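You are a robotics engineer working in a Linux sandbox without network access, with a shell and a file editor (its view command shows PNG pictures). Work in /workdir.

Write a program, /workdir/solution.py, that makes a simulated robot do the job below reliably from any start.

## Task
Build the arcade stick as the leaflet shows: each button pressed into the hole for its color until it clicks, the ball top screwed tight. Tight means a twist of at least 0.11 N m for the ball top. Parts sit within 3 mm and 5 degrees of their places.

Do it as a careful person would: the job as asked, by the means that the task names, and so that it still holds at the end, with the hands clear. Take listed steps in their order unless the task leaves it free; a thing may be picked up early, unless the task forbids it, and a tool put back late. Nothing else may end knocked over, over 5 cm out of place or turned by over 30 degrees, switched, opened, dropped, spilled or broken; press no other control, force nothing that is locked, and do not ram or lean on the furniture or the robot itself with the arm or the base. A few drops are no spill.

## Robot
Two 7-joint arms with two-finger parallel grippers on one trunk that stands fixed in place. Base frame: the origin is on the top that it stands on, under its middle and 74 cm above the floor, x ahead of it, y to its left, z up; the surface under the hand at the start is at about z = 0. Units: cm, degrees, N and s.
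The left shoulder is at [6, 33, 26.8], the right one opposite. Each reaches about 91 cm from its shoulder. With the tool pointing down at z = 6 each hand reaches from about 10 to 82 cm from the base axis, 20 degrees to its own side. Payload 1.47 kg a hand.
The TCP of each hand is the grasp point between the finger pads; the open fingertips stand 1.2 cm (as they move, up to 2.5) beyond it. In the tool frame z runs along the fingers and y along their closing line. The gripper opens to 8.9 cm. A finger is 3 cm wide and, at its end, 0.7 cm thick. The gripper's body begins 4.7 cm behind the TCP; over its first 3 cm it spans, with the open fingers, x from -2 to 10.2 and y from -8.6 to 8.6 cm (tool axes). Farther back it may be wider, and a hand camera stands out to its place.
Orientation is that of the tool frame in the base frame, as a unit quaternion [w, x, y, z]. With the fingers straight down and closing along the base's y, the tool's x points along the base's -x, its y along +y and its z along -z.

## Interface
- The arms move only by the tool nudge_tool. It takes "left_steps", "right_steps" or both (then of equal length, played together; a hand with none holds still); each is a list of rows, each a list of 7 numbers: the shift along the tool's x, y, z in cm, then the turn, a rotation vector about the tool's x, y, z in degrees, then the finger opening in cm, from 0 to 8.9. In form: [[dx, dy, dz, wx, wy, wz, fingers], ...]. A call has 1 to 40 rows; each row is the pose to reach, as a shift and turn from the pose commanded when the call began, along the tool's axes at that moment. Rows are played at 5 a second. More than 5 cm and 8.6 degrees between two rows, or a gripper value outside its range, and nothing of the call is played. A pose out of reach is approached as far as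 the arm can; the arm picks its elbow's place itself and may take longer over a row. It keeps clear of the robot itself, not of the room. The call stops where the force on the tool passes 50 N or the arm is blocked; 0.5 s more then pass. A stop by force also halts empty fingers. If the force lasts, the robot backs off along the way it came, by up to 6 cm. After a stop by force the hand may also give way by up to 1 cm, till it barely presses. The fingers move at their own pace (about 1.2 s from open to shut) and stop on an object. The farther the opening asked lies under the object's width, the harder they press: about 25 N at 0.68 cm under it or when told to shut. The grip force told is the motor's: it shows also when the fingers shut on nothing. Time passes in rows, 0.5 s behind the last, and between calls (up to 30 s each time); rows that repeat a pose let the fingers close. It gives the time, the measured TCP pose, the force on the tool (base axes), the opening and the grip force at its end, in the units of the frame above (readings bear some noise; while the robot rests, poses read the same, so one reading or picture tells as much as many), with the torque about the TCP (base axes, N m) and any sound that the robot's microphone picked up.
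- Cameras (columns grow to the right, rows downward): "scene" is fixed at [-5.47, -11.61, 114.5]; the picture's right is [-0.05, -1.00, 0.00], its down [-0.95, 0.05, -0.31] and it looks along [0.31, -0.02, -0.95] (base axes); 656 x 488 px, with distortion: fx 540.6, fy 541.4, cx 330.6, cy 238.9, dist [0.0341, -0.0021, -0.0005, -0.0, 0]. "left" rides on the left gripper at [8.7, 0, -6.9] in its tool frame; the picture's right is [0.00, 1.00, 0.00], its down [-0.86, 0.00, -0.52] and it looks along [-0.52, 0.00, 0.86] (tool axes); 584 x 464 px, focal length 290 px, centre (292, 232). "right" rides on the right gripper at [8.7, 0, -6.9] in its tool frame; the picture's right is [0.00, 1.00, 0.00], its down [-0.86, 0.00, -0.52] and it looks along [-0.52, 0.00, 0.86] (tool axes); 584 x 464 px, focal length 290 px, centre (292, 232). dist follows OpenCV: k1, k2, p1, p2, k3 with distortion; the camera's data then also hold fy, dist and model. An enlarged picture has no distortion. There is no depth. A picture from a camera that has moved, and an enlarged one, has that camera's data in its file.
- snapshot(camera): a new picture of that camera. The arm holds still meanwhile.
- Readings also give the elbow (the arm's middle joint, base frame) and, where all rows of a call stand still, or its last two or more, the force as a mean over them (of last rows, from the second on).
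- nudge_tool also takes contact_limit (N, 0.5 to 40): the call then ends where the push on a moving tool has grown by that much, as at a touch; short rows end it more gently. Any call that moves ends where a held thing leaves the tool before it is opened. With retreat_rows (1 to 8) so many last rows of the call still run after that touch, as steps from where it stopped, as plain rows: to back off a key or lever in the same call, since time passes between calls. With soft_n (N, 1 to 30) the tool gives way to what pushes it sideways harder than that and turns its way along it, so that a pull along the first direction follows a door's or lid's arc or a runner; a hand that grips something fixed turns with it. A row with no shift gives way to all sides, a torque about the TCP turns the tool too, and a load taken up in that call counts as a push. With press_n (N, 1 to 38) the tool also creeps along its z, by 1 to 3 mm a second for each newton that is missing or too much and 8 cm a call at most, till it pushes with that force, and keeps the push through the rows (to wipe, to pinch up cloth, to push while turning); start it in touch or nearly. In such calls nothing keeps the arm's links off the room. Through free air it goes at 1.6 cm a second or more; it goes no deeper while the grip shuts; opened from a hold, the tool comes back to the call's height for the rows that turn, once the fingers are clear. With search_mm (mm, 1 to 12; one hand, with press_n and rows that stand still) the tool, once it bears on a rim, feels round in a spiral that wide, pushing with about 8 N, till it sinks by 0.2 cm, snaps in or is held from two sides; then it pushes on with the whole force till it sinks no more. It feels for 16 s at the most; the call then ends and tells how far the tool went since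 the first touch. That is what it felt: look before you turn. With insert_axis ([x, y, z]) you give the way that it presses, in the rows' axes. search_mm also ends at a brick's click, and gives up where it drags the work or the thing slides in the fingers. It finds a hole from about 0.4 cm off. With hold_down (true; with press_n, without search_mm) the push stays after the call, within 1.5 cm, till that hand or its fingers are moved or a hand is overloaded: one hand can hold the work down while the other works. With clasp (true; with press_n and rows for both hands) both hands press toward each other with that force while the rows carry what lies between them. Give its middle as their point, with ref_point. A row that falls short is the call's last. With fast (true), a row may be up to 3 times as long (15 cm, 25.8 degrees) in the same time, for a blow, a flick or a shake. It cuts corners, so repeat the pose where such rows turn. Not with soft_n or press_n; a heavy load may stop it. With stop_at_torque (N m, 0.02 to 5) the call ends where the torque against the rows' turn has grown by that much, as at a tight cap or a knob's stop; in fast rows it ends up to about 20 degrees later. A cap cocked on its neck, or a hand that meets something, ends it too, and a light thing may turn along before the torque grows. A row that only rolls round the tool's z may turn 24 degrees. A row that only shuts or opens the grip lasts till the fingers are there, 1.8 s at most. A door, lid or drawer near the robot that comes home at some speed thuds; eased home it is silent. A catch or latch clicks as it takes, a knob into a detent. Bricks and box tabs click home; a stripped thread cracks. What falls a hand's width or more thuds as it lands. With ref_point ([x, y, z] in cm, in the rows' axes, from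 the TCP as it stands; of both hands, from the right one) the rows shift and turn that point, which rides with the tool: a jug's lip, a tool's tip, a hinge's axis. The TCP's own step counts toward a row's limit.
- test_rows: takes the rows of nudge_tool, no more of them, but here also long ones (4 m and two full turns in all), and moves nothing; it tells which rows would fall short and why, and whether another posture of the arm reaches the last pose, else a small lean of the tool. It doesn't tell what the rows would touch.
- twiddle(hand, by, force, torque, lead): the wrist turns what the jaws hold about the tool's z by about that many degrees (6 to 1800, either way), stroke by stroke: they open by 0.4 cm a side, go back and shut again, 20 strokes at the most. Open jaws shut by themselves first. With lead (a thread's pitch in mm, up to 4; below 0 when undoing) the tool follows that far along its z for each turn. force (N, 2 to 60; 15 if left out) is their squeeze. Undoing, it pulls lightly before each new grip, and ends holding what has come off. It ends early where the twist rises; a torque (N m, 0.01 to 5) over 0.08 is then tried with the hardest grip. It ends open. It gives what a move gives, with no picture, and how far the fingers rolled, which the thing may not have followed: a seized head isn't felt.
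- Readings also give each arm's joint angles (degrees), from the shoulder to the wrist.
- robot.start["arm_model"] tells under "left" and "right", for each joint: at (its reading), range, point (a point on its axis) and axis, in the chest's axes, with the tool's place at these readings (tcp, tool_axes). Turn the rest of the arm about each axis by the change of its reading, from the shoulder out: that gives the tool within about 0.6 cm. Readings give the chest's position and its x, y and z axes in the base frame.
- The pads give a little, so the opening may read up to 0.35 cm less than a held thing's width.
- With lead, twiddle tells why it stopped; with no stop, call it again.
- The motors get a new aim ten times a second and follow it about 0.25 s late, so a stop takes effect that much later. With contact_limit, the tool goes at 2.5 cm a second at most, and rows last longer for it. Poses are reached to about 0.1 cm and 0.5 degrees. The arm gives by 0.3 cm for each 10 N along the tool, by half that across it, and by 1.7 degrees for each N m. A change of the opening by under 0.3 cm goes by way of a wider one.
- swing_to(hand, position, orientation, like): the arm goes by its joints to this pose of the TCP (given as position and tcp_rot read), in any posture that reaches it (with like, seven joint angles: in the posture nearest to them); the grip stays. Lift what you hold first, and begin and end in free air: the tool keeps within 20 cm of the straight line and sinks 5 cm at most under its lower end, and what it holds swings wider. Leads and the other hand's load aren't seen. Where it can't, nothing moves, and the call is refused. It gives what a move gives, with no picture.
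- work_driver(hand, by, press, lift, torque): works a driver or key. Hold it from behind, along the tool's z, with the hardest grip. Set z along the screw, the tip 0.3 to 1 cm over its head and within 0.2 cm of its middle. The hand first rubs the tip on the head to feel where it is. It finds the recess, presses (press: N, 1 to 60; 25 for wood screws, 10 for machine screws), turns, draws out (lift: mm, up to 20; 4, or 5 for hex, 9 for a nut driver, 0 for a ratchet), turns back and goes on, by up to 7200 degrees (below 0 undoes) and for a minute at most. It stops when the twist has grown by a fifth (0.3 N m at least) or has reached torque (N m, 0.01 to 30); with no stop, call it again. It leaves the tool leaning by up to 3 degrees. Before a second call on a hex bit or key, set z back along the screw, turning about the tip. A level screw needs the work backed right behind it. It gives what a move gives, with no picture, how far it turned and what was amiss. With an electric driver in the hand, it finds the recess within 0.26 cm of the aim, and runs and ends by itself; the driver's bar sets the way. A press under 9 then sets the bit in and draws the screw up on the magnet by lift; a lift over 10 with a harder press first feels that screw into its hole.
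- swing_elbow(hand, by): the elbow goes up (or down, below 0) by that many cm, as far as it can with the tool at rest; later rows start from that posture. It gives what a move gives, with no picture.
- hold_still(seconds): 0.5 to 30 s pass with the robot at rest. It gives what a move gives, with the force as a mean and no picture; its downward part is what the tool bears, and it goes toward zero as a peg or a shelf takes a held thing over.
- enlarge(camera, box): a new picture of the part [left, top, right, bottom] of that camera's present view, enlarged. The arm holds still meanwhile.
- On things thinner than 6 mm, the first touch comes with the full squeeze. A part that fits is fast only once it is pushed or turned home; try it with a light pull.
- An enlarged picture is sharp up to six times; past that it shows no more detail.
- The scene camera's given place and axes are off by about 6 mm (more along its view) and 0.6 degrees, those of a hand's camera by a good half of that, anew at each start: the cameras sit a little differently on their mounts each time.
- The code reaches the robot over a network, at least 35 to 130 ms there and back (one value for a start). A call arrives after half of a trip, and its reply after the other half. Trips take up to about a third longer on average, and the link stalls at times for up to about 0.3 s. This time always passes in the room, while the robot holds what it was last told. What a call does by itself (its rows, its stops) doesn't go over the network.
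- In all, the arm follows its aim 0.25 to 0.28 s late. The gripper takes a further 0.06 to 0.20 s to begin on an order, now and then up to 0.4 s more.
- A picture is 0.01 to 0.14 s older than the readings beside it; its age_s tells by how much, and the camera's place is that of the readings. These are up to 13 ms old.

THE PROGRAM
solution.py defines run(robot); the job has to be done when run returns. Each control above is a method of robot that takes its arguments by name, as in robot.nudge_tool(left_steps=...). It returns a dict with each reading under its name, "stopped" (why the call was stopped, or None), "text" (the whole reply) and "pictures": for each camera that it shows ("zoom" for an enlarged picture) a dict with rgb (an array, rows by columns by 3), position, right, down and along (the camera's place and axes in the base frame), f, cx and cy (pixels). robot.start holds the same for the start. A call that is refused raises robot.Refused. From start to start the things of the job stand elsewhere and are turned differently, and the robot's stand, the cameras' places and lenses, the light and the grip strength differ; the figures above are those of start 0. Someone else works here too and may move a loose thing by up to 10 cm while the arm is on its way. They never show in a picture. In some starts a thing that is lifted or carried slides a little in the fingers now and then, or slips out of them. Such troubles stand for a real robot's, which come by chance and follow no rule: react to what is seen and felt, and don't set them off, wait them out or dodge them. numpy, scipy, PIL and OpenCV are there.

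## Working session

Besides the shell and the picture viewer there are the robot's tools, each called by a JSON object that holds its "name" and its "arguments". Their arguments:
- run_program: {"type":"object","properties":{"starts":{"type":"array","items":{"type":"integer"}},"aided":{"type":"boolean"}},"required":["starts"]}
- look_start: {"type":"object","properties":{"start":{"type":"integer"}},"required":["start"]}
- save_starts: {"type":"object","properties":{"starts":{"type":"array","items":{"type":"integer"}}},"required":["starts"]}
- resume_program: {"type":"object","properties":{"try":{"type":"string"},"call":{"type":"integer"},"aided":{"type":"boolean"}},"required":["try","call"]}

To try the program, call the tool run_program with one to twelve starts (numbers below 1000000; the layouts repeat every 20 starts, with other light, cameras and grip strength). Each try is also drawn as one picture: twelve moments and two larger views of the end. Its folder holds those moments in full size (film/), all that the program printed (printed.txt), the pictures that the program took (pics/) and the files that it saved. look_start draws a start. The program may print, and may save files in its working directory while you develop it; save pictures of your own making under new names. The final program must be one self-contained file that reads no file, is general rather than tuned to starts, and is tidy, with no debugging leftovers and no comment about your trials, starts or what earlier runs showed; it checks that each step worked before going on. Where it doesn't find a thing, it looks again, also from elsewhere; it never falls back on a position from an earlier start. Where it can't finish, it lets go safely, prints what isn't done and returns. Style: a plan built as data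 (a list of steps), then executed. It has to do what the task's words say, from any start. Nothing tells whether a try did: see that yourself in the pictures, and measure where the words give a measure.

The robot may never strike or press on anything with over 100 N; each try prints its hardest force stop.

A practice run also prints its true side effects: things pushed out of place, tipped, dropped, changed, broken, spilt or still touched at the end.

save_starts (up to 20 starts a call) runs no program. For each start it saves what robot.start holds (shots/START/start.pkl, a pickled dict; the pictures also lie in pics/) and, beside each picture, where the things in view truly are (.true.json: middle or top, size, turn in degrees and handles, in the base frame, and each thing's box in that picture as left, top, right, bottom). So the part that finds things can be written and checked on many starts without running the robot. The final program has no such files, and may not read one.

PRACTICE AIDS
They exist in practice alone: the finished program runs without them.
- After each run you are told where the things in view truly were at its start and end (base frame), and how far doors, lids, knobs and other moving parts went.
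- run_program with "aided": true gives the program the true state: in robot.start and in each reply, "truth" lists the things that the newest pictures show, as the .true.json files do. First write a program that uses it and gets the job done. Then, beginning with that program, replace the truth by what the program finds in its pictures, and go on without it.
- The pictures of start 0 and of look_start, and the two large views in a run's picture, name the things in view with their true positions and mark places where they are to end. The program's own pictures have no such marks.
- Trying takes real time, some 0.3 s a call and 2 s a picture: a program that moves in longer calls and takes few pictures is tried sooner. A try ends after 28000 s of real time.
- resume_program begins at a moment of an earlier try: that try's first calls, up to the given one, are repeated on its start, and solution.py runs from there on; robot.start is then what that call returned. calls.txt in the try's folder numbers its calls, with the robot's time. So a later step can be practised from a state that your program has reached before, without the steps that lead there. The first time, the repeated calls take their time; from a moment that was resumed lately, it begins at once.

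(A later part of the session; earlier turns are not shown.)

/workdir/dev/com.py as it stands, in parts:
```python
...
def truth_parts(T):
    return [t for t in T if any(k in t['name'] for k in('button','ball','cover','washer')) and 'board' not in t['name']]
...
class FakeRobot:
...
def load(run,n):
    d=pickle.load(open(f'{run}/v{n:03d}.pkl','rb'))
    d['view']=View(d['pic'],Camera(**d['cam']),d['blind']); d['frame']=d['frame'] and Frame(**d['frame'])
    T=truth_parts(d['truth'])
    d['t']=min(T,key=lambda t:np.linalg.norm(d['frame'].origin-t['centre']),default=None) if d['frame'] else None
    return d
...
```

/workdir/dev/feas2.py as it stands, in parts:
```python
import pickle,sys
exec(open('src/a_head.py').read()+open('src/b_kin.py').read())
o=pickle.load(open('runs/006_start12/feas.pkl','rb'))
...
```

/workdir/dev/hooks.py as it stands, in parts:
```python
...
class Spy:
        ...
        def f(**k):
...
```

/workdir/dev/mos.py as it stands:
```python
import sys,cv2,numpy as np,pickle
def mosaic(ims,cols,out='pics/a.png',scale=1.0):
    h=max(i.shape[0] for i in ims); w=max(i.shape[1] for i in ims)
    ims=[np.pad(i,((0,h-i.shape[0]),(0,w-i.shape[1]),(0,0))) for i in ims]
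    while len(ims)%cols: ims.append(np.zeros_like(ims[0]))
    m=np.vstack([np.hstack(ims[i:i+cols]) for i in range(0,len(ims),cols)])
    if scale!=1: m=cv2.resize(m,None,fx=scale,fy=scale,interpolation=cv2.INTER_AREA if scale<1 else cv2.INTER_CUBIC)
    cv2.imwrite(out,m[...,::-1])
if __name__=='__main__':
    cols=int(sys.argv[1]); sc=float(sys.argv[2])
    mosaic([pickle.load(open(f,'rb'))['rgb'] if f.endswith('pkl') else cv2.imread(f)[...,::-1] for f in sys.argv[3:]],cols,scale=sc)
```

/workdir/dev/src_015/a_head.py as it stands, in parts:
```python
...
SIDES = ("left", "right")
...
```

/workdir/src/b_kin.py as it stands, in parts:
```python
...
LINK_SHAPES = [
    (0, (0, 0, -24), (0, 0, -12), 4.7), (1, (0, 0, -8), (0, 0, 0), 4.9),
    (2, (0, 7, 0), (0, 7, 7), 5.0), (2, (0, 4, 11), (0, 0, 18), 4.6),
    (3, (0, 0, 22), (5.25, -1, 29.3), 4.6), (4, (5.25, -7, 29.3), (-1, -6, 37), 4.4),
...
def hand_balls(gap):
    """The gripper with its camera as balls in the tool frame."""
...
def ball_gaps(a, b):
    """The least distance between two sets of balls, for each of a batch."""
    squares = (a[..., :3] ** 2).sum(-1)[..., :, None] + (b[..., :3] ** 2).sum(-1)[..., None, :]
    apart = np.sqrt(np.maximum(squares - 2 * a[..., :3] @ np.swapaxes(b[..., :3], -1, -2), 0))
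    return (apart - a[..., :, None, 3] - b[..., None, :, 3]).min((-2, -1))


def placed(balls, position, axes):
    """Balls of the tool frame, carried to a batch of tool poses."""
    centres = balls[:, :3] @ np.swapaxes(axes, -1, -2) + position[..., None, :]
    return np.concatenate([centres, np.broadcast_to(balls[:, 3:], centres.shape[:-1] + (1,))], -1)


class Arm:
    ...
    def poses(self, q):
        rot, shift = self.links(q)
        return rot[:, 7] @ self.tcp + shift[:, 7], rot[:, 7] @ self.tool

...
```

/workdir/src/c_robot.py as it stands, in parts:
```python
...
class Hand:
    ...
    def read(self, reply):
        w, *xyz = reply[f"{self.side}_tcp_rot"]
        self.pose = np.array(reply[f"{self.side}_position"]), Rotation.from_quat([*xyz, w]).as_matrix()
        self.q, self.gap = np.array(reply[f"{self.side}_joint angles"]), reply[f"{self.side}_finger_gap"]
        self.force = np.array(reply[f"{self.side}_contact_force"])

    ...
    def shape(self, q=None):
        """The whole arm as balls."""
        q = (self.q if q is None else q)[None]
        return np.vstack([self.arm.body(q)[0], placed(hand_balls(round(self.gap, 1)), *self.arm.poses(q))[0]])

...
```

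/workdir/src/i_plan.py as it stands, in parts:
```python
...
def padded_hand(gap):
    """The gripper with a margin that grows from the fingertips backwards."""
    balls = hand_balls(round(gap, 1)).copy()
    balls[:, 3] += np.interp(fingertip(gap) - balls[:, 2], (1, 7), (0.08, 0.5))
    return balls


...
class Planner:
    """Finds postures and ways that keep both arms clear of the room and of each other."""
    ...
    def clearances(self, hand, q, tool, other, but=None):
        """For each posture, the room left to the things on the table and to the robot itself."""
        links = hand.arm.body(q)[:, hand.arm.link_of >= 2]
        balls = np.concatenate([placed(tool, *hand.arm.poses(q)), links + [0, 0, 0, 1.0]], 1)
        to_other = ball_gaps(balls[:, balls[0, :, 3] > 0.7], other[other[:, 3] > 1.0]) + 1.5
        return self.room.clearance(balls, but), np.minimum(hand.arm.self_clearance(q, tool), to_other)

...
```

```bash
cd /workdir && cat dev/hooks.py dev/com.py dev/sum.sh dev/t15.py dev/t16.py dev/t4.py dev/exp_self.py; ls dev runs; nproc
```

```text
# ---- DEV HOOKS
import pickle, time, traceback
np.set_printoptions(precision=2, suppress=True, linewidth=250)
DEV = dict(truth=[], t=0, n=0, log=open('log.txt', 'w'), calls=0, t0=time.time())
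def note(*a, frame=None, view=None):
    extra = ''
    if frame is not None:
        T = [t for t in DEV['truth'] if 'centre' in t and 'board' not in t['name']]
        t = min(T, key=lambda t: np.linalg.norm(frame.origin - t['centre']), default=None)
        extra = f"tilt {angle(frame.axes[:, 2], UP):.0f}" + (f" ERR {frame.origin - t['centre']} {t['name']} T{t['tilt']}" if t else '')
    if view is not None:
        DEV['n'] += 1; extra += f" #{DEV['n']}"
        pickle.dump(dict(pic=view.picture, cam=view.camera.__dict__, blind=view.blind, truth=DEV['truth'], frame=frame and frame.__dict__, tag=a[0].strip(), a=[str(x) for x in a]), open(f"v{DEV['n']:03d}.pkl", 'wb'))
    print(f"{DEV['t']:.0f}/{DEV['calls']}", *a, extra, file=DEV['log'], flush=True)
class Spy:
    def __init__(s, r): s.r = r; s.start = r.start; s.Refused = r.Refused
    def __getattr__(s, name):
        def f(**k):
            DEV['calls'] += 1
            try: r = getattr(s.r, name)(**k)
            except s.r.Refused as e: note('    refused', name, str(e)[:90]); raise
            DEV['t'] = r.get('time', DEV['t'])
            if name == 'snapshot': DEV['truth'] = r.get('truth', [])
            if name == 'test_rows' and 'fall short' in r['text']: note('    test', r['text'][:150])
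            st = r.get('stopped')
            if st and 'contact_limit' not in k or r.get('heard'): note('    call', name, st, r.get('heard'))
            return r
        return f
_run = run
def run(robot):
    try: _run(Spy(robot))
    except Exception: note(traceback.format_exc()); print(traceback.format_exc()[-600:])
    note('END real', round(time.time() - DEV['t0']), 'cpu', round(time.process_time()))
import sys,pickle,glob,time,json
sys.path.insert(0,'dev')
from mos import mosaic
for f in sorted(glob.glob('src/*.py')): exec(compile(open(f).read(),f,'exec'))
np.set_printoptions(precision=2,suppress=True,linewidth=200)
PAL=np.array([(0,190,190),(0,170,0),(255,255,0),(255,120,0),(255,0,0),(150,0,220),(0,60,255),(255,255,255),(150,120,80),(0,0,0),(120,120,120)],np.uint8)
SURV=sorted(glob.glob('runs/01[01]_start*/survey.pkl'),key=lambda f:int(f.split('start')[1].split('/')[0]))
def survey(f):
    o,t,s=pickle.load(open(f,'rb'))
    T={(x['name'],tuple(x['centre'])):x for x in t if 'centre' in x}
    C={k:Camera() for k in SIDES}
    V=[View(v['pic'],C[v['side']],v['blind']) for v in o]
    for c in C.values(): balance(c,[v for v in V if v.camera is c])
    V=[v.renewed() for v in V]
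    return V,list(T.values()),s
def labels(v): 
    a=PAL[v.colours]; a[v.open_view==0]=(a[v.open_view==0]*.5+np.array([0,50,80])).astype(np.uint8); return a

def draw(im,v,P,col=(0,255,0),k=1):
    for u in v.project(P): cv2.circle(im,tuple(np.clip(np.rint((u+.5)*k*16-8),-9999,99999).astype(int).tolist()),8,col,-1,cv2.LINE_AA,4)
    return im
def calibrated():
    return [([View(p,Camera(**c),b) for p,c,b in V],T,Frame(**c)) for V,T,c in pickle.load(open('dev/calib.pkl','rb'))]
def truth_parts(T):
    return [t for t in T if any(k in t['name'] for k in('button','ball','cover','washer')) and 'board' not in t['name']]
def tcolour(n): return 'white' if 'washer' in n else 'red' if ('ball' in n or 'cover' in n) else n.split()[1]
def tkind(n): return WASHER if 'washer' in n else BALL if 'ball' in n else COVER if 'cover' in n else BIG if 'big' in n else SMALL
def make_room(V,c):
    R=Room([np.array([6,33.,0]),np.array([6,-33.,0])]); R.case=c; R.leaflet,_=find_leaflet(V); R.furnish(V); R.notice(V); return R
class FakeRobot:
    def __init__(s,n=0): s.start=pickle.load(open(f'shots/{n}/start.pkl','rb'))
def truth_frame(t):
    k=tkind(t['name']); c=np.array(t['centre'],float); ti=t['tilt']
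    ax=UP if ti==0 else np.cos(np.radians(ti))*UP+np.sin(np.radians(ti))*heading(t['yaw']+90)
    if k is BALL: c=c-.1*ax
    return Frame(c,upright_to(ax))
def pic(f):
    d=json.load(open(f[:-4]+'.json')); d={k:(np.array(v) if isinstance(v,list) else v) for k,v in d.items()}
    d['rgb']=cv2.imread(f)[...,::-1].copy(); return d
def own_blind(p,gap=8.9):
    ax=np.column_stack([p['right'],p['down'],p['along']]) @ np.array([[0,1,0],[-0.8564,0,-0.5162],[-0.5162,0,0.8564]])
    return placed(hand_balls(gap),p['position']-ax@CAMERA_AT,ax)
def run_views(run,n=14):
    fs=[f for f in sorted(glob.glob(run+'/pics/*.png'),key=lambda f:int(f.split('/')[-1].split('_')[0])) if '/000_' not in f][:n]
    C={k:Camera() for k in SIDES}
    return [View(pic(f),C[f.split('_')[-1][:-4]],own_blind(pic(f),8.9 if i<8 else 4.9)) for i,f in enumerate(fs)],C
def load(run,n):
    d=pickle.load(open(f'{run}/v{n:03d}.pkl','rb'))
    d['view']=View(d['pic'],Camera(**d['cam']),d['blind']); d['frame']=d['frame'] and Frame(**d['frame'])
    T=truth_parts(d['truth'])
    d['t']=min(T,key=lambda t:np.linalg.norm(d['frame'].origin-t['centre']),default=None) if d['frame'] else None
    return d
def dataset(pat='runs/014*'):
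    out=[]
    for run in sorted(glob.glob(pat)):
        for f in sorted(glob.glob(run+'/v*.pkl')):
            d=load(run,int(f[-7:-4])); d['id']=run.split('start')[1]+'#'+str(int(f[-7:-4])); d['run']=run
            if d['t'] and np.linalg.norm(d['frame'].origin-d['t']['centre'])>2: d['t']=None
            out.append(d)
    return out
#!/bin/sh
# sh dev/sum.sh RUNPREFIX : the unusual lines of each log
for d in runs/$1_*; do echo "== $d"; cat $d/printed.txt | grep -v '^$' | head -8; grep -E '!|gone|round|down|END|test|Error|call ' $d/log.txt | grep -v -E 'None snap|torque asked' | cut -c1-${2:-130}; done
exec(open('dev/com.py').read())
import re,collections
D=pickle.load(open('runs/017_start67/self.pkl','rb'))
P=Planner(FakeRobot(7)); H={h.side:h for h in P.hands}
hb=hand_balls(4.2)
def part_of(b):
    x,y,z,r=b
    return 'cam' if x>8.5 else 'stalk' if x>3 else 'box' if x<-4 else 'flange' if z<-14 else 'body' if r>3 else 'knuckle' if r>1.5 else 'finger'
names=[part_of(b) for b in hb]
rows=[]
for d in D:
    h=H[d['side']]; o=h.other; o.gap=4.9
    res=[]
    for q,g in zip(d['q'],d['good']):
        if not g: continue
        body=h.arm.body(q[None])[0]; G=placed(hb,*h.arm.poses(q[None]))[0]; ob=o.arm.body(d['other'][None])[0]
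        A=np.vstack([G,body[h.arm.link_of>=3]]); an=names+[f'L{k}' for k in h.arm.link_of[h.arm.link_of>=3]]
        B=np.vstack([body[h.arm.link_of<=2],ob,TRUNK]); bn=[f'own{k}' for k in h.arm.link_of[h.arm.link_of<=2]]+[f'oth{k}' for k in o.arm.link_of]+['trunk']*len(TRUNK)
        M=np.linalg.norm(A[:,None,:3]-B[:,:3],axis=-1)-A[:,None,3]-B[:,3]
        M[np.ix_([n in('L3','L4') for n in an],[n.startswith('own') for n in bn])]=99
        i,j=np.unravel_index(M.argmin(),M.shape); res.append((M.min(),an[i],bn[j],B[j,2]))
    t=d['text']; k=2 if 'every row' in t else 1 if 'another posture' in t else 0
    m=re.search(r'short by ([\d.]+) cm',t)
    rows.append((k,res[0],max(res),float(m.group(1)) if m else 0))
by=collections.defaultdict(list)
for k,r0,rb,sh in rows: by[(rb[1],rb[2])].append((rb[0],k))
for key,v in sorted(by.items(),key=lambda kv:(kv[0][1],kv[0][0])):
    if len(v)<5: continue
    v=np.array(v); ok=v[v[:,1]>0,0]; no=v[v[:,1]==0,0]
    print(key,len(v),'ok',np.percentile(ok,[0,10,30]) if len(ok) else None,len(ok),'no',np.percentile(no,[50,70,90,100]) if len(no) else None,len(no))
exec(open('dev/com.py').read())
from scipy.optimize import minimize
D=pickle.load(open('runs/017_start67/self.pkl','rb'))
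P=Planner(FakeRobot(7)); H={h.side:h for h in P.hands}
hb=hand_balls(4.2); c=np.array([6,-33.]); print(H['right'].arm.shoulder); c=H['right'].arm.shoulder[:2]
G=[];Y=[]
for d in D:
    if np.linalg.norm(d['position'][:2]-c)>14: continue
    h=H[d['side']]; o=h.other
    best=-9
    for q,g in zip(d['q'],d['good']):
        if not g: continue
        body=h.arm.body(q[None])[0]; g_=placed(hb,*h.arm.poses(q[None]))[0]; ob=o.arm.body(d['other'][None])[0]
        A=np.vstack([g_,body[h.arm.link_of>=5]])
        best=max(best,ball_gaps(A,np.vstack([body[(h.arm.link_of<=2)&(h.arm.link_of>0)],ob[o.arm.link_of>0]])))
    if best<2.8: continue
    g=placed(hb,d['position'],d['axes']); G.append(g); Y.append('no clear' not in d['text'])
G=np.array(G);Y=np.array(Y); print(len(Y),Y.mean())
rad=np.linalg.norm(G[...,:2]-c,axis=-1); az=np.degrees(np.arctan2(G[...,1]-c[1],G[...,0]-c[0]))
zs=[0,3,6,10,15,20]
fin=hb[:,3]<0.5; mid=(hb[:,3]>0.5)&(hb[:,3]<0.8); kn=np.isclose(hb[:,3],1.6); cam=hb[:,0]>8
def cl(p): return (rad-G[...,3]-np.interp(G[...,2],zs,p[:6])-p[6]*mid-p[7]*kn-p[8]*cam).min(1)
def loss(p): return np.logaddexp(0,-(2*Y-1)*cl(p)/0.15).mean()+0.002*np.sum(np.diff(p[:6],2)**2)+0.002*np.sum(p[6:]**2)
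p=minimize(loss,[8,7.5,7,7,7,7,0,0,0],method='Powell').x; print(p,loss(p),((cl(p)>0)==Y).mean())
m=cl(p); print(np.sort(m[Y])[:12],np.sort(m[~Y])[-12:])
k=(rad-G[...,3]-np.interp(G[...,2],zs,p[:6])).argmin(1); A=az[np.arange(len(Y)),k]
for a,mm,y,kk in sorted(zip(A,m,Y,k)):
    if (mm>0)!=y: print(round(a),round(mm,2),y,hb[kk])
exec(open('dev/com.py').read())
L=pickle.load(open('dev/layouts.pkl','rb'))
P=Planner(FakeRobot())
for h in P.hands: h.q=P.rest[h]
for n in map(int,sys.argv[1:]):
    T=L[n]; c=[t for t in T if 'case' in t['name']][0]['centre']; R=P.room
    R.case=Frame(np.r_[c[:2],0],np.eye(3)); R.leaflet=Frame(np.array([c[0]+17.5,c[1],0]),np.eye(3)); R.boards=[Frame(R.case.out([0,s,0]),np.eye(3)) for s in(28,-28)]; R.bare+=9
    R.parts=[Part(tcolour(t['name']),truth_frame(t),3,tkind(t['name'])) for t in truth_parts(T)]
    for p in R.parts:
        t0=time.time(); o=next(P.choices(grasp_options(p),{h:0 for h in P.hands},p),None); t1=time.time()
        if o is None: print(n,p.kind.name,p.frame.origin,'NONE',round(t1-t0,1)); continue
        w=P.way(o.hand,o.q)
        if o.cost>3 or w is None or len(w)>2:
            q,_=o.hand.arm.solve(o.position[None],o.axes[None],o.q[None])
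            print(n,p.kind.name,p.frame.origin,round(angle(p.frame.axes[:,2],UP)),o.hand.side,'c%.1f'%o.cost,'lean',round(lean_to_stand(o.axes,UP)),'stand',round(lean_to_stand(o.axes,p.frame.axes[:,2])),'x%.1f'%((p.frame.out(UP*p.kind.grip)-o.position)@o.axes[:,0]),'own%.1f'%P.clearances(o.hand,q,padded_hand(o.gap),o.hand.other.shape())[1][0],o.q.round(),w and len(w),'%.1f %.1f'%(t1-t0,time.time()-t1))


def _run(robot):
    job = Job(robot)
    job.get_ready()
    L, R = job.hands
    job.park(L)
    job.travel(R, job.posture(R, [30, 12, 24], 0))
    R.fingers(3.4)
    shots = []
    for eye, target in (((30, 22, 38), (30, -12, 36)), ((8, 16, 44), (30, -12, 38))):
        best = None
        for o in job.choices(look_options(np.array(target, float), slant=80, distances=(28, 32), side=bearing(np.subtract(eye, target))), {L: 0}):
            if job.clearances(L, o.q[None], padded_hand(8.9), R.shape())[1][0] > 4 and job.travel(L, o.q):
                v = L.look(); shots.append((v.picture, v.camera.__dict__, R.pose, R.q))
                c = L.look_closer(v, np.array(target, float), 14); shots.append((c.picture, c.camera.__dict__, R.pose, R.q))
                break
    pickle.dump(shots, open('shots.pkl', 'wb'))
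    job.park(L); job.park(R)
    rng, data = np.random.default_rng(0), []
    for hand in (R, L):
        job.park(hand.other)
        job.travel(hand, job.posture(hand, [30, 30 if hand is R else -15, 30], 0 if hand is R else -60))
        hand.fingers(4.2)
        n = 0
        while n < 500:
            centre = np.array([6, -33, 0]) if n % 4 else np.zeros(3)
            position = centre + rng.uniform(8.5, 13) * heading(rng.uniform(-80, 110)) + UP * rng.choice([3.5, 3.5, 8])
            axes = turn(heading(rng.uniform(0, 360)) * rng.uniform(0, 25)) @ tool_axes(rng.uniform(0, 360), rng.uniform(-45, 45))
            sw = np.array([0, -25, 25])
            P3, A3 = np.tile(position, (3, 1)), np.tile(axes, (3, 1, 1))
            q, good = hand.arm.solve(P3, A3, hand.arm.seeds(P3, A3, sw))
            own = job.clearances(hand, q, padded_hand(4.2), hand.other.shape())[1]
            if not good[0] or not 0.3 < own[0] < 6 or placed(hand_balls(4.2), position, axes)[:, 2].min() < 0.6: continue
            n += 1
            shift, twist = (position - hand.position) @ hand.axes, rotvec(hand.axes.T @ axes)
            try: text = robot.r.test_rows(**{f"{hand.side}_steps": [[*shift.tolist(), *twist.tolist(), 4.2]]})["text"]
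            except robot.Refused as e: text = 'REFUSED ' + str(e)
            data.append(dict(side=hand.side, position=position, axes=axes, q=q, good=good, own=own, text=text, other=hand.other.q, now=hand.q))
        pickle.dump(data, open('self.pkl', 'wb'))
dev:
build.sh
calib.pkl
colors.py
com.py
exp.py
exp_look.py
exp_self.py
exp_survey.py
feas.py
feas2.py
fitcase.py
fitcase2.py
fitcase3.py
hooks.py
kin0.py
layouts.pkl
layouts.py
lib0.py
mos.py
ovl.py
ovl2.py
prof.py
rec.pkl
src_015
sum.sh
sv.py
t1.py
t10.py
t11.py
t12.pkl
t12.py
t12_0.pkl
t12_1.pkl
t13.py
t14.py
t15.py
t16.py
t2.py
t3.py
t4.py
t5.py
t6.py
t7.py
t8.py
t9.py
x5.pkl

runs:
002_start1
003_start0
004_start11
005_start5
006_start12
007_start10
008_start10
010_start0
010_start1
010_start16
010_start3
011_start22
011_start25
011_start26
011_start27
011_start29
011_start32
011_start35
011_start38
012_start10
013_start10
014_start40
014_start41
014_start43
014_start45
014_start52
014_start55
014_start56
014_start58
015_start0
015_start1
015_start10
015_start16
016_start62
016_start63
016_start65
016_start67
016_start69
016_start71
016_start72
016_start73
016_start74
016_start75
016_start78
016_start79
017_start67
2
```

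```bash
cd /workdir && cat > dev/t17.py <<'EOF'
exec(open('dev/com.py').read())
L=pickle.load(open('dev/layouts.pkl','rb'))
print(type(L), len(L))
for n in (range(len(L)) if isinstance(L,list) else sorted(L)):
    T=L[n]; c=[t for t in T if 'case' in t['name']][0]
    near=[(round(min(np.linalg.norm(np.array(t['centre'][:2])-b) for b in([6,33],[6,-33],[0,0])),1),t['name'],t['centre'],t['tilt']) for t in truth_parts(T)]
    print(n,c['centre'],c['yaw'],len(near),sorted(near)[:2])
EOF
python dev/t17.py; grep -n -E 'teal|!' runs/016_start67/log.txt | cut -c1-170 | head -50
```

```text
<class 'dict'> 20
0 [26.5, -15.0, 4.7] -90.0 15 [(np.float64(12.0), 'big teal button', [7.1, -44.9, 1.4], 0), (np.float64(13.4), 'small green button', [19.0, 29.8, 1.4], 0)]
1 [26.5, -15.0, 4.7] -90.0 15 [(np.float64(8.9), 'big orange button', [8.8, -24.6, 1.4], 0), (np.float64(11.9), 'big teal button', [8.4, -44.7, 1.4], 0)]
2 [31.5, 0.0, 4.7] -90.0 14 [(np.float64(11.2), 'big teal button', [15.2, -39.3, 1.4], 0), (np.float64(13.4), 'small red button', [5.5, 12.2, 1.4], 0)]
3 [31.5, 0.0, 4.7] -90.0 15 [(np.float64(11.2), 'small red button', [16.3, 28.6, 1.4], 0), (np.float64(15.7), 'big orange button', [15.4, 3.1, 1.4], 0)]
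4 [26.5, -15.0, 4.7] -90.0 12 [(np.float64(14.0), 'small green button', [13.6, 21.3, 1.4], 0), (np.float64(14.4), 'big orange button', [20.0, -36.5, 2.3], 0)]
5 [31.5, 0.0, 4.7] -90.0 15 [(np.float64(9.6), 'small green button', [13.9, 27.6, 1.4], 0), (np.float64(9.7), 'big yellow button', [10.8, -24.6, 1.4], 0)]
6 [31.5, 20.0, 4.7] -90.0 14 [(np.float64(15.1), 'big yellow button', [14.6, -3.7, 1.4], 0), (np.float64(16.2), 'big orange button', [12.8, 10.0, 1.4], 0)]
7 [31.5, -20.0, 4.7] -90.0 13 [(np.float64(10.8), 'big teal button', [16.4, -30.2, 1.4], 0), (np.float64(15.4), 'small green button', [11.4, 10.4, 1.4], 0)]
8 [31.5, 0.0, 4.7] -90.0 15 [(np.float64(10.5), 'big yellow button', [16.1, -30.1, 1.4], 0), (np.float64(11.6), 'small white button', [9.2, 21.8, 1.4], 0)]
9 [31.5, -20.0, 4.7] -90.0 15 [(np.float64(11.5), 'small green button', [10.1, -5.4, 1.4], 0), (np.float64(14.0), 'big orange button', [16.8, -41.9, 1.4], 0)]
10 [31.5, -10.0, 4.7] -90.0 15 [(np.float64(10.7), 'big purple button', [15.7, -28.5, 1.4], 0), (np.float64(10.9), 'big teal button', [11.2, -42.6, 1.4], 0)]
11 [31.5, -10.0, 4.7] -90.0 14 [(np.float64(9.1), 'small green button', [11.7, 25.9, 1.4], 0), (np.float64(9.6), 'big purple button', [10.3, -41.6, 1.4], 0)]
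12 [31.5, 0.0, 4.7] -90.0 15 [(np.float64(10.9), 'ball top', [16.9, 33.1, 1.7], 0), (np.float64(13.7), 'small green button', [14.5, 22.3, 1.4], 0)]
13 [31.5, -10.0, 4.7] -90.0 13 [(np.float64(15.0), 'ball top', [19.0, 25.5, 1.7], 0), (np.float64(17.6), 'small red button', [17.5, -1.8, 1.4], 0)]
14 [31.5, 0.0, 4.7] -90.0 13 [(np.float64(10.8), 'big teal button', [14.7, -39.4, 1.4], 0), (np.float64(14.9), 'small green button', [17.8, 23.9, 1.4], 0)]
15 [31.5, -20.0, 4.7] -90.0 15 [(np.float64(11.4), 'big purple button', [11.1, -43.2, 1.4], 0), (np.float64(11.4), 'small red button', [9.8, -5.9, 1.4], 0)]
16 [31.5, 20.0, 4.7] -90.0 12 [(np.float64(10.2), 'small red button', [14.8, 38.2, 1.4], 0), (np.float64(15.9), 'small green button', [17.4, 21.9, 1.4], 0)]
17 [31.5, 0.0, 4.7] -90.0 14 [(np.float64(11.0), 'big orange button', [14.2, -25.6, 1.4], 0), (np.float64(12.0), 'small white button', [18.0, 34.0, 1.4], 0)]
18 [31.5, 20.0, 4.7] -90.0 15 [(np.float64(10.2), 'big orange button', [9.6, 3.4, 1.4], 0), (np.float64(10.4), 'small red button', [15.9, 36.3, 1.4], 0)]
19 [31.5, 0.0, 4.7] -90.0 15 [(np.float64(12.6), 'small red button', [18.5, 34.6, 1.4], 0), (np.float64(13.2), 'big yellow button', [17.3, -26.2, 1.4], 0)]
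56:266/189 teal big button in hole 5 
57:272/194   examine teal [ 16.01 -30.3    1.4 ] big button teal 0.88 tilt 0 ERR [-0.06  0.09 -0.01] big teal button T0 #18
73:353/237   ! no pose for it is in reach 
74:358/242   examine teal [ 34.55 -64.17   1.4 ] big button teal 0.92 tilt 0 ERR [-0.05  0.1  -0.03] big teal button T0 #19
75:362/247   again [ 0.02  0.   -0.03] 0.9 tilt 0 ERR [-0.02  0.11 -0.06] big teal button T0 #20
78:371/251   ! it slipped out of the fingers 
79:437/284   round [ 31.42 -20.04   0.  ] 0.81 0.87 [('white', array([25.78, 65.8 ,  1.4 ]), 1.0), ('orange', array([ 17.41, -16.54,   1.4 ]), 1.0), ('white', array([30.8
80:442/288   examine teal [ 32.92 -69.9    1.4 ] big button teal 0.88 tilt 180 ERR [-0.03  0.09  0.06] big teal button T180 #21
81:448/293   again [-0.03  0.   -0.06] 0.88 tilt 179 ERR [-0.06  0.09  0.01] big teal button T180 #22
84:463/303   load [-0.08 -0.03  0.11] 140.8 0.69 3.3 tilt 71 ERR [-0.    0.12 -0.01] big teal button T70 #23
86:477/313   examine teal [ 50.76 -40.73   1.57] big button teal 0.87 tilt 83 ERR [-0.05  0.12  0.05] big teal button T83 #24
87:482/319   again [-0.02  0.01 -0.02] 0.91 tilt 83 ERR [-0.07  0.13  0.03] big teal button T83 #25
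102:507/349   load [-0.22 -0.02  0.14] 55.1 0.84 3.32 tilt 1 ERR [-0.01  0.   -0.03] big teal button T6 #26
104:522/359   examine teal [ 51.71 -47.9    1.42] big button teal 0.87 tilt 1 ERR [-0.1   0.1  -0.07] big teal button T0 #27
105:527/364   again [-0.    0.02  0.04] 0.87 tilt 0 ERR [-0.1   0.12 -0.04] big teal button T0 #28
109:540/374   load [-0.03  0.05  0.02] -0.3 0.79 3.33 tilt 0 ERR [-0.03  0.07 -0.02] big teal button T0 #29
111:542/377   load [ 0.01  0.03 -0.06] -0.3 0.82 3.33 tilt 0 ERR [-0.09  0.05  0.02] big teal button T0 #30
177:766/552 teal big button in hole 11 
178:772/557   examine teal [ 16.48 -30.08   1.4 ] big button teal 0.87 tilt 0 ERR [-0.07  0.15  0.05] big teal button T0 #52
207:888/628   ! no pose for it is in reach 
208:893/633   examine teal [ 28.99 -21.76   7.  ] big button None 0.49 tilt 2 ERR [-1.18 -1.38  2.89] arcade stick case T0 #53
209:897/637   examine teal [ 29.52 -18.07   7.  ] big button None 0.34 tilt 115 ERR [-1.46  0.56  1.32] big teal button T0 #54
210:907/643   examine teal [ 16.34 -30.33   1.42] big button teal 0.9 tilt 0 ERR [-0.07  0.14 -0.09] big teal button T0 #55
211:907/643   ! no pose for it is in reach 
212:941/647   examine teal [ 28.99 -21.76   7.  ] big button purple 0.77 tilt 1 ERR [-0.02  0.03 -0.06] big purple button T0 #56
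213:946/651   examine teal [ 16.08 -30.23   1.37] big button teal 0.89 tilt 0 ERR [-0.07  0.09  0.02] big teal button T0 #57
216:985/657   ! no pose for it is in reach 
217:993/661   examine teal [ 29.52 -18.07   7.  ] big button None 0.55 tilt 5 ERR [-0.65  0.87  1.24] big teal button T0 #58
218:1004/667   examine teal [ 28.99 -21.76   7.  ] big button None 0.44 tilt 108 ERR [0.52 0.18 1.92] big purple button T0 #59
221:1018/677   examine teal [ 16.29 -30.1    1.41] big button teal 0.93 tilt 2 ERR [-0.07  0.15 -0.13] big teal button T0 #60
222:1018/677   ! no pose for it is in reach 
223:1058/682   examine teal [ 29.52 -18.07   7.  ] big button None 0.32 tilt 114 ERR [-1.56  0.43  1.34] big teal button T0 #61
224:1067/687   examine teal [ 28.99 -21.76   7.  ] big button purple 0.83 tilt 1 ERR [-0.14  0.04 -0.07] big purple button T0 #62
225:1072/691   examine teal [ 16.14 -30.02   1.36] big button teal 0.88 tilt 0 ERR [-0.07  0.11 -0.03] big teal button T0 #63
226:1072/691   ! no pose for it is in reach 
227:1107/695   examine teal [ 30.22 -21.97   7.  ] big button None 0.52 tilt 9 ERR [-1.78  0.51  1.93] big orange button T0 #64
228:1111/699   examine teal [ 27.68 -25.93   7.  ] big button None 0.3 tilt 8 ERR [-2.34 -2.28  2.82] big purple button T0 #65
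229:1115/703   examine teal [ 27.76 -25.84   7.  ] big button None 0.34 tilt 164 ERR [-1.33 -2.7   1.55] big purple button T0 #66
230:1120/707   examine teal [ 29.52 -18.07   7.  ] big button yellow 0.77 tilt 1 ERR [0.02 0.07 0.12] big yellow button T0 #67
231:1125/711   examine teal [ 30.22 -21.97   7.  ] big button None 0.45 tilt 54 ERR [0.35 0.45 1.29] big purple button T0 #68
232:1134/716   examine teal [ 29.52 -18.07   7.  ] big button None 0.49 tilt 12 ERR [-1.34  0.39  1.6 ] big teal button T0 #69
234:1203/751   examine teal [ 27.76 -25.84   7.  ] big button purple 0.71 tilt 0 ERR [-0.07  0.01  0.02] big purple button T0 #70
235:1209/755   examine teal [ 27.76 -25.84   7.  ] big button None 0.4 tilt 52 ERR [-1.73 -2.    3.32] big purple button T0 #71
236:1215/759   examine teal [ 29.52 -18.07   7.  ] big button None 0.3 tilt 70 ERR [0.73 1.31 0.41] big yellow button T0 #72
237:1282/790   round [ 31.4  -20.03   0.  ] 0.91 0.88 [('teal', array([ 31.76, -17.46,   7.  ]), 1.0), ('purple', array([ 30.36, -21.46,   7.  ]), 1.0), ('white', array([
238:1285/794   examine teal [ 31.76 -17.46   7.  ] big button None 0.5 tilt 8 ERR [-0.37  0.6   0.91] big teal button T0 #73
239:1289/798   examine teal [ 31.76 -17.46   7.  ] big button teal 0.77 tilt 1 ERR [ 0.    0.01 -0.06] big teal button T0 #74
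240:1293/802   examine teal [ 27.6  -25.98   7.  ] big button None 0.29 tilt 146 ERR [-1.82 -2.68  2.38] big purple button T0 #75
241:1301/806   examine teal [ 27.6  -25.98   7.  ] big button None 0.42 tilt 40 ERR [-0.53 -1.68  2.34] big purple button T0 #76
254:1342/837 teal big button in hole 11 
```

```bash
cd /workdir && ls runs/016_start67 | grep -v '^v' ; ls runs/016_start67/pics | head -20; ls shots/7/ shots/7/pics shots/27/pics
```

```text
calls.txt
film
film.png
log.txt
pics
printed.txt
solution.py
000_left.json
000_left.png
000_right.json
000_right.png
000_scene.json
000_scene.png
006_left.json
006_left.png
009_left.json
009_left.png
011_left.json
011_left.png
013_left.json
013_left.png
019_right.json
019_right.png
022_right.json
022_right.png
024_right.json
024_right.png
shots/27/pics:
000_left.json
000_left.png
000_left.true.json
000_right.json
000_right.png
000_right.true.json
000_scene.json
000_scene.png
000_scene.true.json

shots/7/:
pics
start.pkl

shots/7/pics:
000_left.json
000_left.png
000_left.true.json
000_right.json
000_right.png
000_right.true.json
000_scene.json
000_scene.png
000_scene.true.json
```

```bash
cd /workdir && sed -n 56,73p runs/016_start67/log.txt | cut -c1-220; sed -n 178,207p runs/016_start67/log.txt | cut -c1-220; python - <<'EOF'
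import pickle,collections,re
D=pickle.load(open('runs/017_start67/self.pkl','rb'))
c=collections.Counter(re.sub(r'-?[\d.]+','N',d['text'])[:330] for d in D)
for k,v in c.most_common(8): print(v,k)
EOF
```

```text
266/189 teal big button in hole 5 
272/194   examine teal [ 16.01 -30.3    1.4 ] big button teal 0.88 tilt 0 ERR [-0.06  0.09 -0.01] big teal button T0 #18
304/200     refused swing_to it found no way there; nothing moved 
308/202     refused swing_to it found no way there; nothing moved 
310/204     refused swing_to it found no way there; nothing moved 
314/206     refused swing_to it found no way there; nothing moved 
318/211     refused swing_to it found no way there; nothing moved 
318/212     refused swing_to it found no way there; nothing moved 
321/215     refused swing_to it found no way there; nothing moved 
321/216     refused swing_to it found no way there; nothing moved 
323/219     refused swing_to it found no way there; nothing moved 
325/221     refused swing_to it found no way there; nothing moved 
326/223     refused swing_to it found no way there; nothing moved 
326/224     refused swing_to it found no way there; nothing moved 
336/228     refused swing_to it found no way there; nothing moved 
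337/230     refused swing_to it found no way there; nothing moved 
347/235     test right hand would fall short: row 3, 4 (row 3: the arm would meet the robot's body; short by 1.0 cm and 0.0 degrees; no clear posture reaches the last  
353/237   ! no pose for it is in reach 
772/557   examine teal [ 16.48 -30.08   1.4 ] big button teal 0.87 tilt 0 ERR [-0.07  0.15  0.05] big teal button T0 #52
808/560     refused swing_to it found no way there; nothing moved 
808/561     refused swing_to it found no way there; nothing moved 
812/565     refused swing_to it found no way there; nothing moved 
816/567     refused swing_to it found no way there; nothing moved 
819/570     refused swing_to it found no way there; nothing moved 
819/571     refused swing_to it found no way there; nothing moved 
820/573     refused swing_to it found no way there; nothing moved 
820/574     refused swing_to it found no way there; nothing moved 
824/577     refused swing_to it found no way there; nothing moved 
828/579     refused swing_to it found no way there; nothing moved 
829/581     refused swing_to it found no way there; nothing moved 
829/582     refused swing_to it found no way there; nothing moved 
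832/586     refused swing_to it found no way there; nothing moved 
834/588     refused swing_to it found no way there; nothing moved 
836/591     refused swing_to it found no way there; nothing moved 
836/592     refused swing_to it found no way there; nothing moved 
839/595     refused swing_to it found no way there; nothing moved 
840/597     refused swing_to it found no way there; nothing moved 
848/601     refused swing_to it found no way there; nothing moved 
848/602     refused swing_to it found no way there; nothing moved 
860/607     refused swing_to it found no way there; nothing moved 
861/609     refused swing_to it found no way there; nothing moved 
866/612     refused swing_to it found no way there; nothing moved 
868/614     refused swing_to it found no way there; nothing moved 
873/617     test right hand would fall short: row 3, 4 (row 3: the arm would meet the robot's body; short by 1.0 cm and 0.0 degrees; no clear posture reaches the last  
884/623     refused swing_to it found no way there; nothing moved 
885/625     refused swing_to it found no way there; nothing moved 
888/628     refused swing_to it found no way there; nothing moved 
888/628   ! no pose for it is in reach 
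371 every row is in reach
134 right hand would fall short: row N (row N: the arm would meet the robot's body; short by N cm and N degrees; no clear posture reaches the last pose from here)
118 left hand would fall short: row N (row N: the arm would meet the other arm; short by N cm and N degrees; no clear posture reaches the last pose from here)
89 left hand would fall short: row N (row N: the arm would meet the other arm; short by N cm and N degrees; no clear posture reaches the last pose from here; it does with the tool turned by [N, N, N] degrees about the base axes)
75 right hand would fall short: row N (row N: the arm would meet the robot's body; short by N cm and N degrees; another posture of the arm reaches the last pose)
62 left hand would fall short: row N (row N: the arm would meet the other arm; short by N cm and N degrees; another posture of the arm reaches the last pose)
53 left hand would fall short: row N (row N: the arm would meet the robot's body; short by N cm and N degrees; no clear posture reaches the last pose from here)
51 right hand would fall short: row N (row N: the arm would meet the robot's body; short by N cm and N degrees; no clear posture reaches the last pose from here; it does with the tool turned by [N, N, N] degrees about the base axes)
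```

```bash
cd /workdir && python - <<'EOF'
import cv2,glob
fs=sorted(glob.glob('runs/016_start67/pics/*.png'),key=lambda f:int(f.split('/')[-1].split('_')[0]))
print([f.split('/')[-1] for f in fs if 185<int(f.split('/')[-1].split('_')[0])<240])
EOF
cat dev/sv.py dev/mos.py
```

```text
['196_right.png', '197_zoom.png', '206_right.png', '207_zoom.png', '209_right.png', '210_zoom.png', '226_right.png', '227_zoom.png']
# python3 dev/sv.py RUN COLS SCALE n1 n2 ... : saved views with the fitted outline
exec(open('dev/com.py').read())
def load(run,n):
    d=pickle.load(open(f'{run}/v{n:03d}.pkl','rb'))
    d['view']=View(d['pic'],Camera(**d['cam']),d['blind']); d['frame']=d['frame'] and Frame(**d['frame'])
    T=truth_parts(d['truth']); 
    d['t']=min(T,key=lambda t:np.linalg.norm(d['frame'].origin-t['centre']),default=None) if d['frame'] else None
    return d
if __name__=='__main__':
    run=glob.glob(f'runs/{sys.argv[1]}*')[0]; ims=[]
    for n in sys.argv[4:]:
        raw=n.endswith('r'); d=load(run,int(n.rstrip('r'))); v=d['view']; im=v.picture['rgb'].copy()
        if not raw and d['t']: draw(im,v,tkind(d['t']['name']).outline(v,d['frame'])[0])
        cv2.putText(im,n,(5,25),0,0.9,(255,255,255),2); ims.append(im)
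    mosaic(ims,int(sys.argv[2]),scale=float(sys.argv[3]))
import sys,cv2,numpy as np,pickle
def mosaic(ims,cols,out='pics/a.png',scale=1.0):
    h=max(i.shape[0] for i in ims); w=max(i.shape[1] for i in ims)
    ims=[np.pad(i,((0,h-i.shape[0]),(0,w-i.shape[1]),(0,0))) for i in ims]
    while len(ims)%cols: ims.append(np.zeros_like(ims[0]))
    m=np.vstack([np.hstack(ims[i:i+cols]) for i in range(0,len(ims),cols)])
    if scale!=1: m=cv2.resize(m,None,fx=scale,fy=scale,interpolation=cv2.INTER_AREA if scale<1 else cv2.INTER_CUBIC)
    cv2.imwrite(out,m[...,::-1])
if __name__=='__main__':
    cols=int(sys.argv[1]); sc=float(sys.argv[2])
    mosaic([pickle.load(open(f,'rb'))['rgb'] if f.endswith('pkl') else cv2.imread(f)[...,::-1] for f in sys.argv[3:]],cols,scale=sc)
```

```bash
cd /workdir && python dev/mos.py 2 1 runs/016_start67/pics/000_scene.png runs/016_start67/pics/196_right.png runs/016_start67/pics/226_right.png runs/016_start67/pics/006_left.png
```

```text
(no output)
```

View /workdir/pics/a.png

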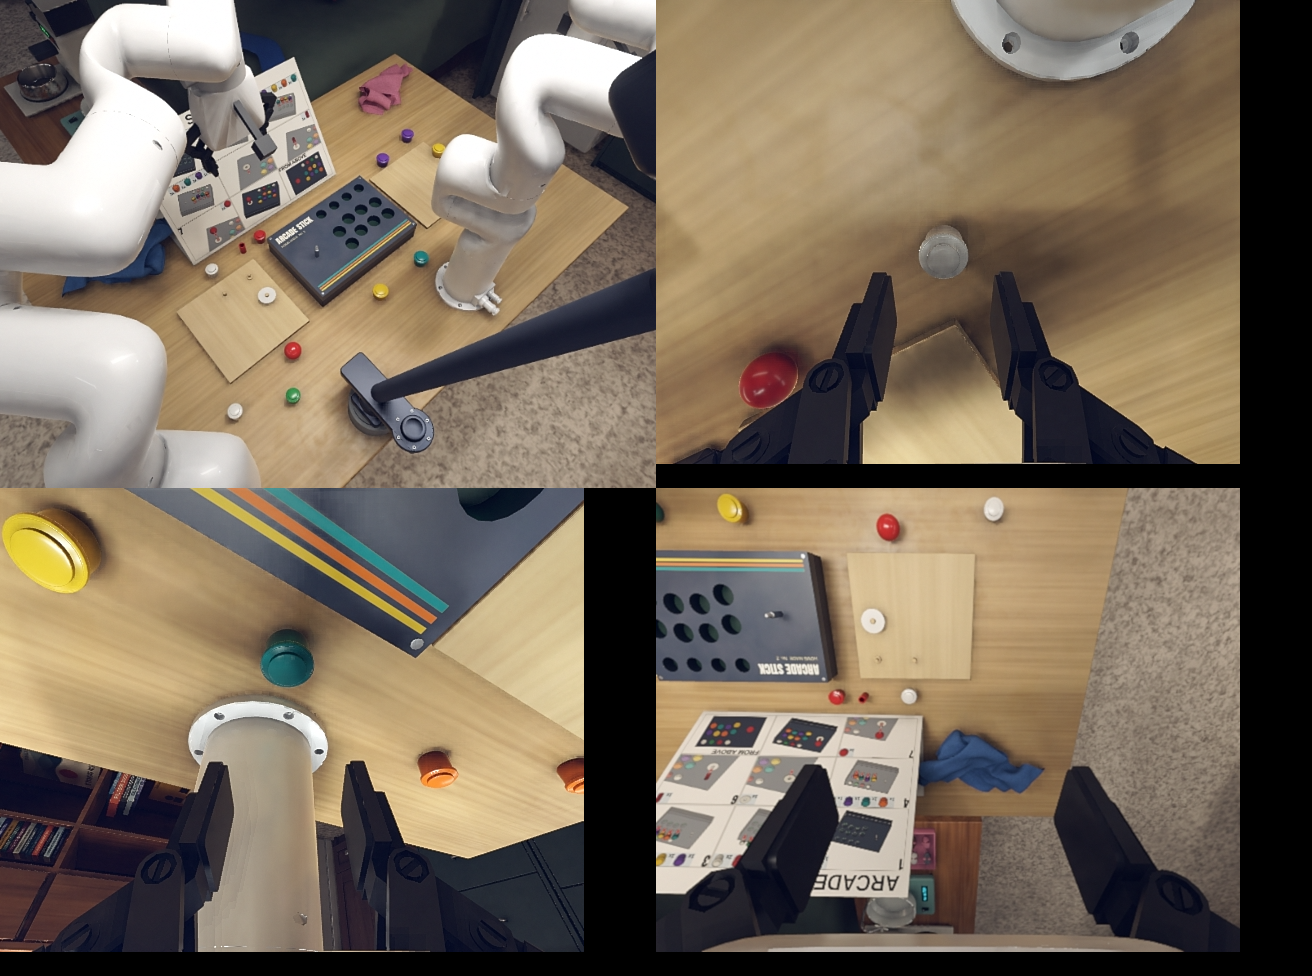

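```bash
cd /workdir && cat > dev/t18.py <<'EOF'
exec(open('dev/com.py').read())
from scipy.optimize import minimize
D=pickle.load(open('runs/017_start67/self.pkl','rb'))
P=Planner(FakeRobot(7)); H={h.side:h for h in P.hands}
hb=hand_balls(4.2); c=H['right'].arm.shoulder[:2]
S=[];Y=[];TX=[]
for d in D:
    if np.linalg.norm(d['position'][:2]-c)>14: continue
    h=H[d['side']]; o=h.other
    best=-9
    for q,g in zip(d['q'],d['good']):
        if not g: continue
        body=h.arm.body(q[None])[0]; g_=placed(hb,*h.arm.poses(q[None]))[0]; ob=o.arm.body(d['other'][None])[0]
        A=np.vstack([g_,body[h.arm.link_of>=5]])
        best=max(best,ball_gaps(A,np.vstack([body[(h.arm.link_of<=2)&(h.arm.link_of>0)],ob[o.arm.link_of>0]])))
    if best<2.8: continue
    S.append((d['position']-np.r_[c,0],d['axes'])); Y.append('no clear' not in d['text']); TX.append(d['side'])
pos=np.array([s[0] for s in S]); ax=np.array([s[1] for s in S]); Y=np.array(Y); TX=np.array(TX)
pickle.dump((pos,ax,Y,TX),open('dev/col.pkl','wb'))
print(len(Y),Y.mean(),[(s,(TX==s).sum(),Y[TX==s].mean()) for s in SIDES])
G=placed(hb,pos,ax)
def rep(name,cl,p):
    m=cl(p); print(name,p,'acc',((m>0)==Y).mean(),'worst ok',np.sort(m[Y])[:5],'worst no',np.sort(m[~Y])[-5:])
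def fit(name,cl,p0):
    f=lambda p:np.logaddexp(0,-(2*Y-1)*cl(p)/0.15).mean()
    p=minimize(f,p0,method='Powell').x; p=minimize(f,p,method='Nelder-Mead',options=dict(maxfev=3000)).x; rep(name,cl,p); return p
def sph(p):
    B=p.reshape(-1,4)
    return (np.linalg.norm(G[:,:,None,:3]-B[:,:3],axis=-1)-G[:,:,None,3]-B[:,3]).min((1,2))
fit('1 sphere',sph,np.array([0,0,5,8.]))
fit('2 spheres',sph,np.array([0,0,4,8.,0,0,12,6.5]))
def cone(p):
    return (np.linalg.norm(G[...,:2]-p[:2],axis=-1)-G[...,3]-np.interp(G[...,2],[0,3,6,10,15,20],p[2:8])).min(1)
fit('cone',cone,np.array([0,0,8,8,8,7.3,6.5,6.5]))
def box(p):
    q=np.abs(G[...,:3]-[p[0],0,0])-p[1:4]
    return (np.linalg.norm(np.maximum(q,0),axis=-1)+np.minimum(q.max(-1),0)-G[...,3]-p[4]).min(1)
fit('box',box,np.array([0,2,2,6,6.]))
EOF
python dev/t18.py
```

```text
516 0.5135658914728682 [('left', np.int64(178), np.float64(0.43820224719101125)), ('right', np.int64(338), np.float64(0.5532544378698225))]
1 sphere [0.95 0.13 6.33 7.65] acc 0.9476744186046512 worst ok [-0.46 -0.23 -0.22 -0.18 -0.17] worst no [0.52 0.65 0.78 0.87 2.45]
2 spheres [ 1.34  0.11  6.07  7.35 -2.11  0.3   8.94  6.87] acc 0.9709302325581395 worst ok [-0.42 -0.12 -0.09 -0.08 -0.06] worst no [0.17 0.21 0.34 0.75 2.74]
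cone [ 0.97  0.12 -8.7   7.13  7.69  7.15  5.01  2.94] acc 0.9534883720930233 worst ok [-0.38 -0.26 -0.26 -0.19 -0.14] worst no [0.39 0.61 0.67 0.96 2.71]
box [-0.9   2.21 -0.26  8.63  7.13] acc 0.9437984496124031 worst ok [-0.69 -0.51 -0.5  -0.39 -0.28] worst no [0.29 0.3  0.45 0.66 2.64]
```

```bash
cd /workdir && python - <<'EOF'
import re
s=open('src/b_kin.py').read()
s=s.replace("""    (0, (0, 0, -24), (0, 0, -12), 4.7), (1, (0, 0, -8), (0, 0, 0), 4.9),
""","""    (0, (1.3, 0, -20.7), (1.3, 0, -20.7), 5.35), (0, (-6, 0, -24), (-3, 0, -24), 2.5),
    (0, (0, 0, -17), (0, 0, -12), 4.7), (1, (0, 0, -8), (0, 0, 0), 4.9),
""")
open('src/b_kin.py','w').write(s)
EOF
cat > dev/t19.py <<'EOF'
exec(open('dev/com.py').read())
D=pickle.load(open('runs/017_start67/self.pkl','rb'))
P=Planner(FakeRobot(7)); H={h.side:h for h in P.hands}
M=[];Y=[];N=[]
for d in D:
    h=H[d['side']]; h.other.gap=4.9
    own=P.clearances(h,d['q'],padded_hand(4.2),h.other.shape(d['other']))[1]
    own=np.where(d['good'],own,-9)
    M.append(own.max()); Y.append('no clear' not in d['text']); N.append((np.linalg.norm(d['position'][:2]-[6,-33])<14)+2*(d['side']=='left'))
M,Y,N=map(np.array,(M,Y,N))
for n,name in enumerate(['right trunk','right base','left trunk','left at right base']):
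    print(name,[(round(a,1),f"{Y[(N==n)&(M>=a)&(M<a+.4)].sum()}/{((N==n)&(M>=a)&(M<a+.4)).sum()}") for a in np.arange(0.2,4.3,.4).tolist()])
EOF
python dev/t19.py; sed -i 's/P.way(o.hand,o.q)/P.way(o.hand,o.q,[])/' dev/t4.py; python dev/t4.py 7 8 10 1 5
```

```text
right trunk [(0.2, '22/24'), (0.6, '16/17'), (1.0, '13/14'), (1.4, '10/12'), (1.8, '17/18'), (2.2, '8/8'), (2.6, '16/16'), (3.0, '4/4'), (3.4, '6/6'), (3.8, '1/1'), (4.2, '1/1')]
right base [(0.2, '1/30'), (0.6, '2/32'), (1.0, '2/30'), (1.4, '7/44'), (1.8, '22/33'), (2.2, '31/39'), (2.6, '41/41'), (3.0, '30/30'), (3.4, '22/22'), (3.8, '26/26'), (4.2, '6/6')]
left trunk [(0.2, '17/17'), (0.6, '15/18'), (1.0, '24/25'), (1.4, '18/18'), (1.8, '12/13'), (2.2, '6/7'), (2.6, '9/9'), (3.0, '8/8'), (3.4, '4/4'), (3.8, '1/1'), (4.2, '2/2')]
left at right base [(0.2, '0/33'), (0.6, '0/40'), (1.0, '0/38'), (1.4, '4/36'), (1.8, '1/39'), (2.2, '2/31'), (2.6, '14/37'), (3.0, '10/22'), (3.4, '20/28'), (3.8, '19/22'), (4.2, '17/18')]
7 big button [ 16.4 -30.2   1.4] 0 left c11.7 lean 20 stand 20 x-0.0 own2.4 [  64.   64.   25.   46.   -7.   87. -130.] None 25.6 0.2
8 big button [ 16.1 -30.1   1.4] 0 left c6.9 lean -30 stand -30 x0.0 own4.3 [70. 53.  0. 65. 29. 75. 59.] 2 16.4 0.1
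8 big button [ 18.2 -42.8   1.4] 0 right c4.6 lean -20 stand -20 x0.0 own7.2 [-41. -30.   0. 169.   2.  60.   3.] 1 13.4 0.0
8 small button [18.1 32.3  1.4] 0 right c5.8 lean -20 stand -20 x-0.0 own4.7 [72. 55.  0. 59. 20. 73. 65.] 2 12.2 0.1
8 small button [ 9.2 21.8  1.4] 0 right c5.5 lean -20 stand -20 x-0.0 own5.3 [ 82.  19.   0. 122.  33.  30. 100.] 2 12.2 0.2
10 big button [ 11.2 -42.6   1.4] 0 right c6.1 lean -30 stand -30 x0.0 own4.3 [-61. -27.   0. 169.  -0.  68.  -0.] 1 16.3 0.0
10 big button [ 15.7 -28.5   1.4] 0 left c7.2 lean -30 stand -30 x0.0 own4.0 [70. 48.  0. 73. 29. 73. 57.] 2 14.8 0.1
10 small button [10.4  5.9  1.4] 0 left c6.8 lean -30 stand -30 x0.0 own4.5 [ 59. -21.   0. 168.  46.  44.  52.] 2 14.2 0.0
1 shaft cover [38.3 12.7  0.7] 90 left c10.4 lean -30 stand 60 x1.1 own18.2 [ 25.  20.   0. 117.  12.  71.  17.] 1 0.7 0.0
1 ball top [12.4  1.5  1.6] 0 left c9.5 lean 60 stand 60 x-0.0 own4.3 [ 16.  36.   0. 160. -95. -57. -18.] None 10.1 0.7
1 big button [  8.8 -24.6   1.4] 0 left c7.1 lean -30 stand -30 x-0.0 own4.3 [ 90.  20.   0. 127.  61.   8. 106.] 3 12.4 0.6
1 big button [  8.4 -44.7   1.4] 0 right c6.1 lean -30 stand -30 x-0.0 own5.5 [-77. -24.   0. 167.  -1.  67.  -1.] 1 17.1 0.0
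1 big button [ 27.8 -56.1   1.6] 83 right c6.1 lean -23 stand 60 x-0.0 own14.4 [-57.   4.   0. 140.  16.  57.  25.] 1 0.6 0.0
1 small button [12.8 -6.3  1.4] 0 right c5.4 lean -10 stand -10 x0.0 own2.9 [ 69. -22.   0. 165.  16.  39.  71.] 2 4.0 0.0
5 ball top [18.9 20.7  1.6] 0 right c2.6 lean -10 stand -10 x-0.0 own6.2 [ 73.  27.   0. 108.  14.  47.  78.] 3 0.7 0.2
5 big button [ 26.5 -41.1   1.6] 83 right c8.1 lean -33 stand 50 x0.0 own5.9 [ 36. -37. -25. 177. -57.  61. -40.] 1 0.5 0.0
5 big button [ 10.8 -24.6   1.4] 0 left c6.7 lean -20 stand -20 x-0.0 own3.9 [ 85.  21.   0. 123.  22.  19. 140.] 3 12.2 0.4
5 small button [13.9 27.6  1.4] 0 right c7.2 lean -30 stand -30 x0.0 own4.0 [ 73.  33.   0. 101.  42.  47.  73.] 2 16.6 0.2
```

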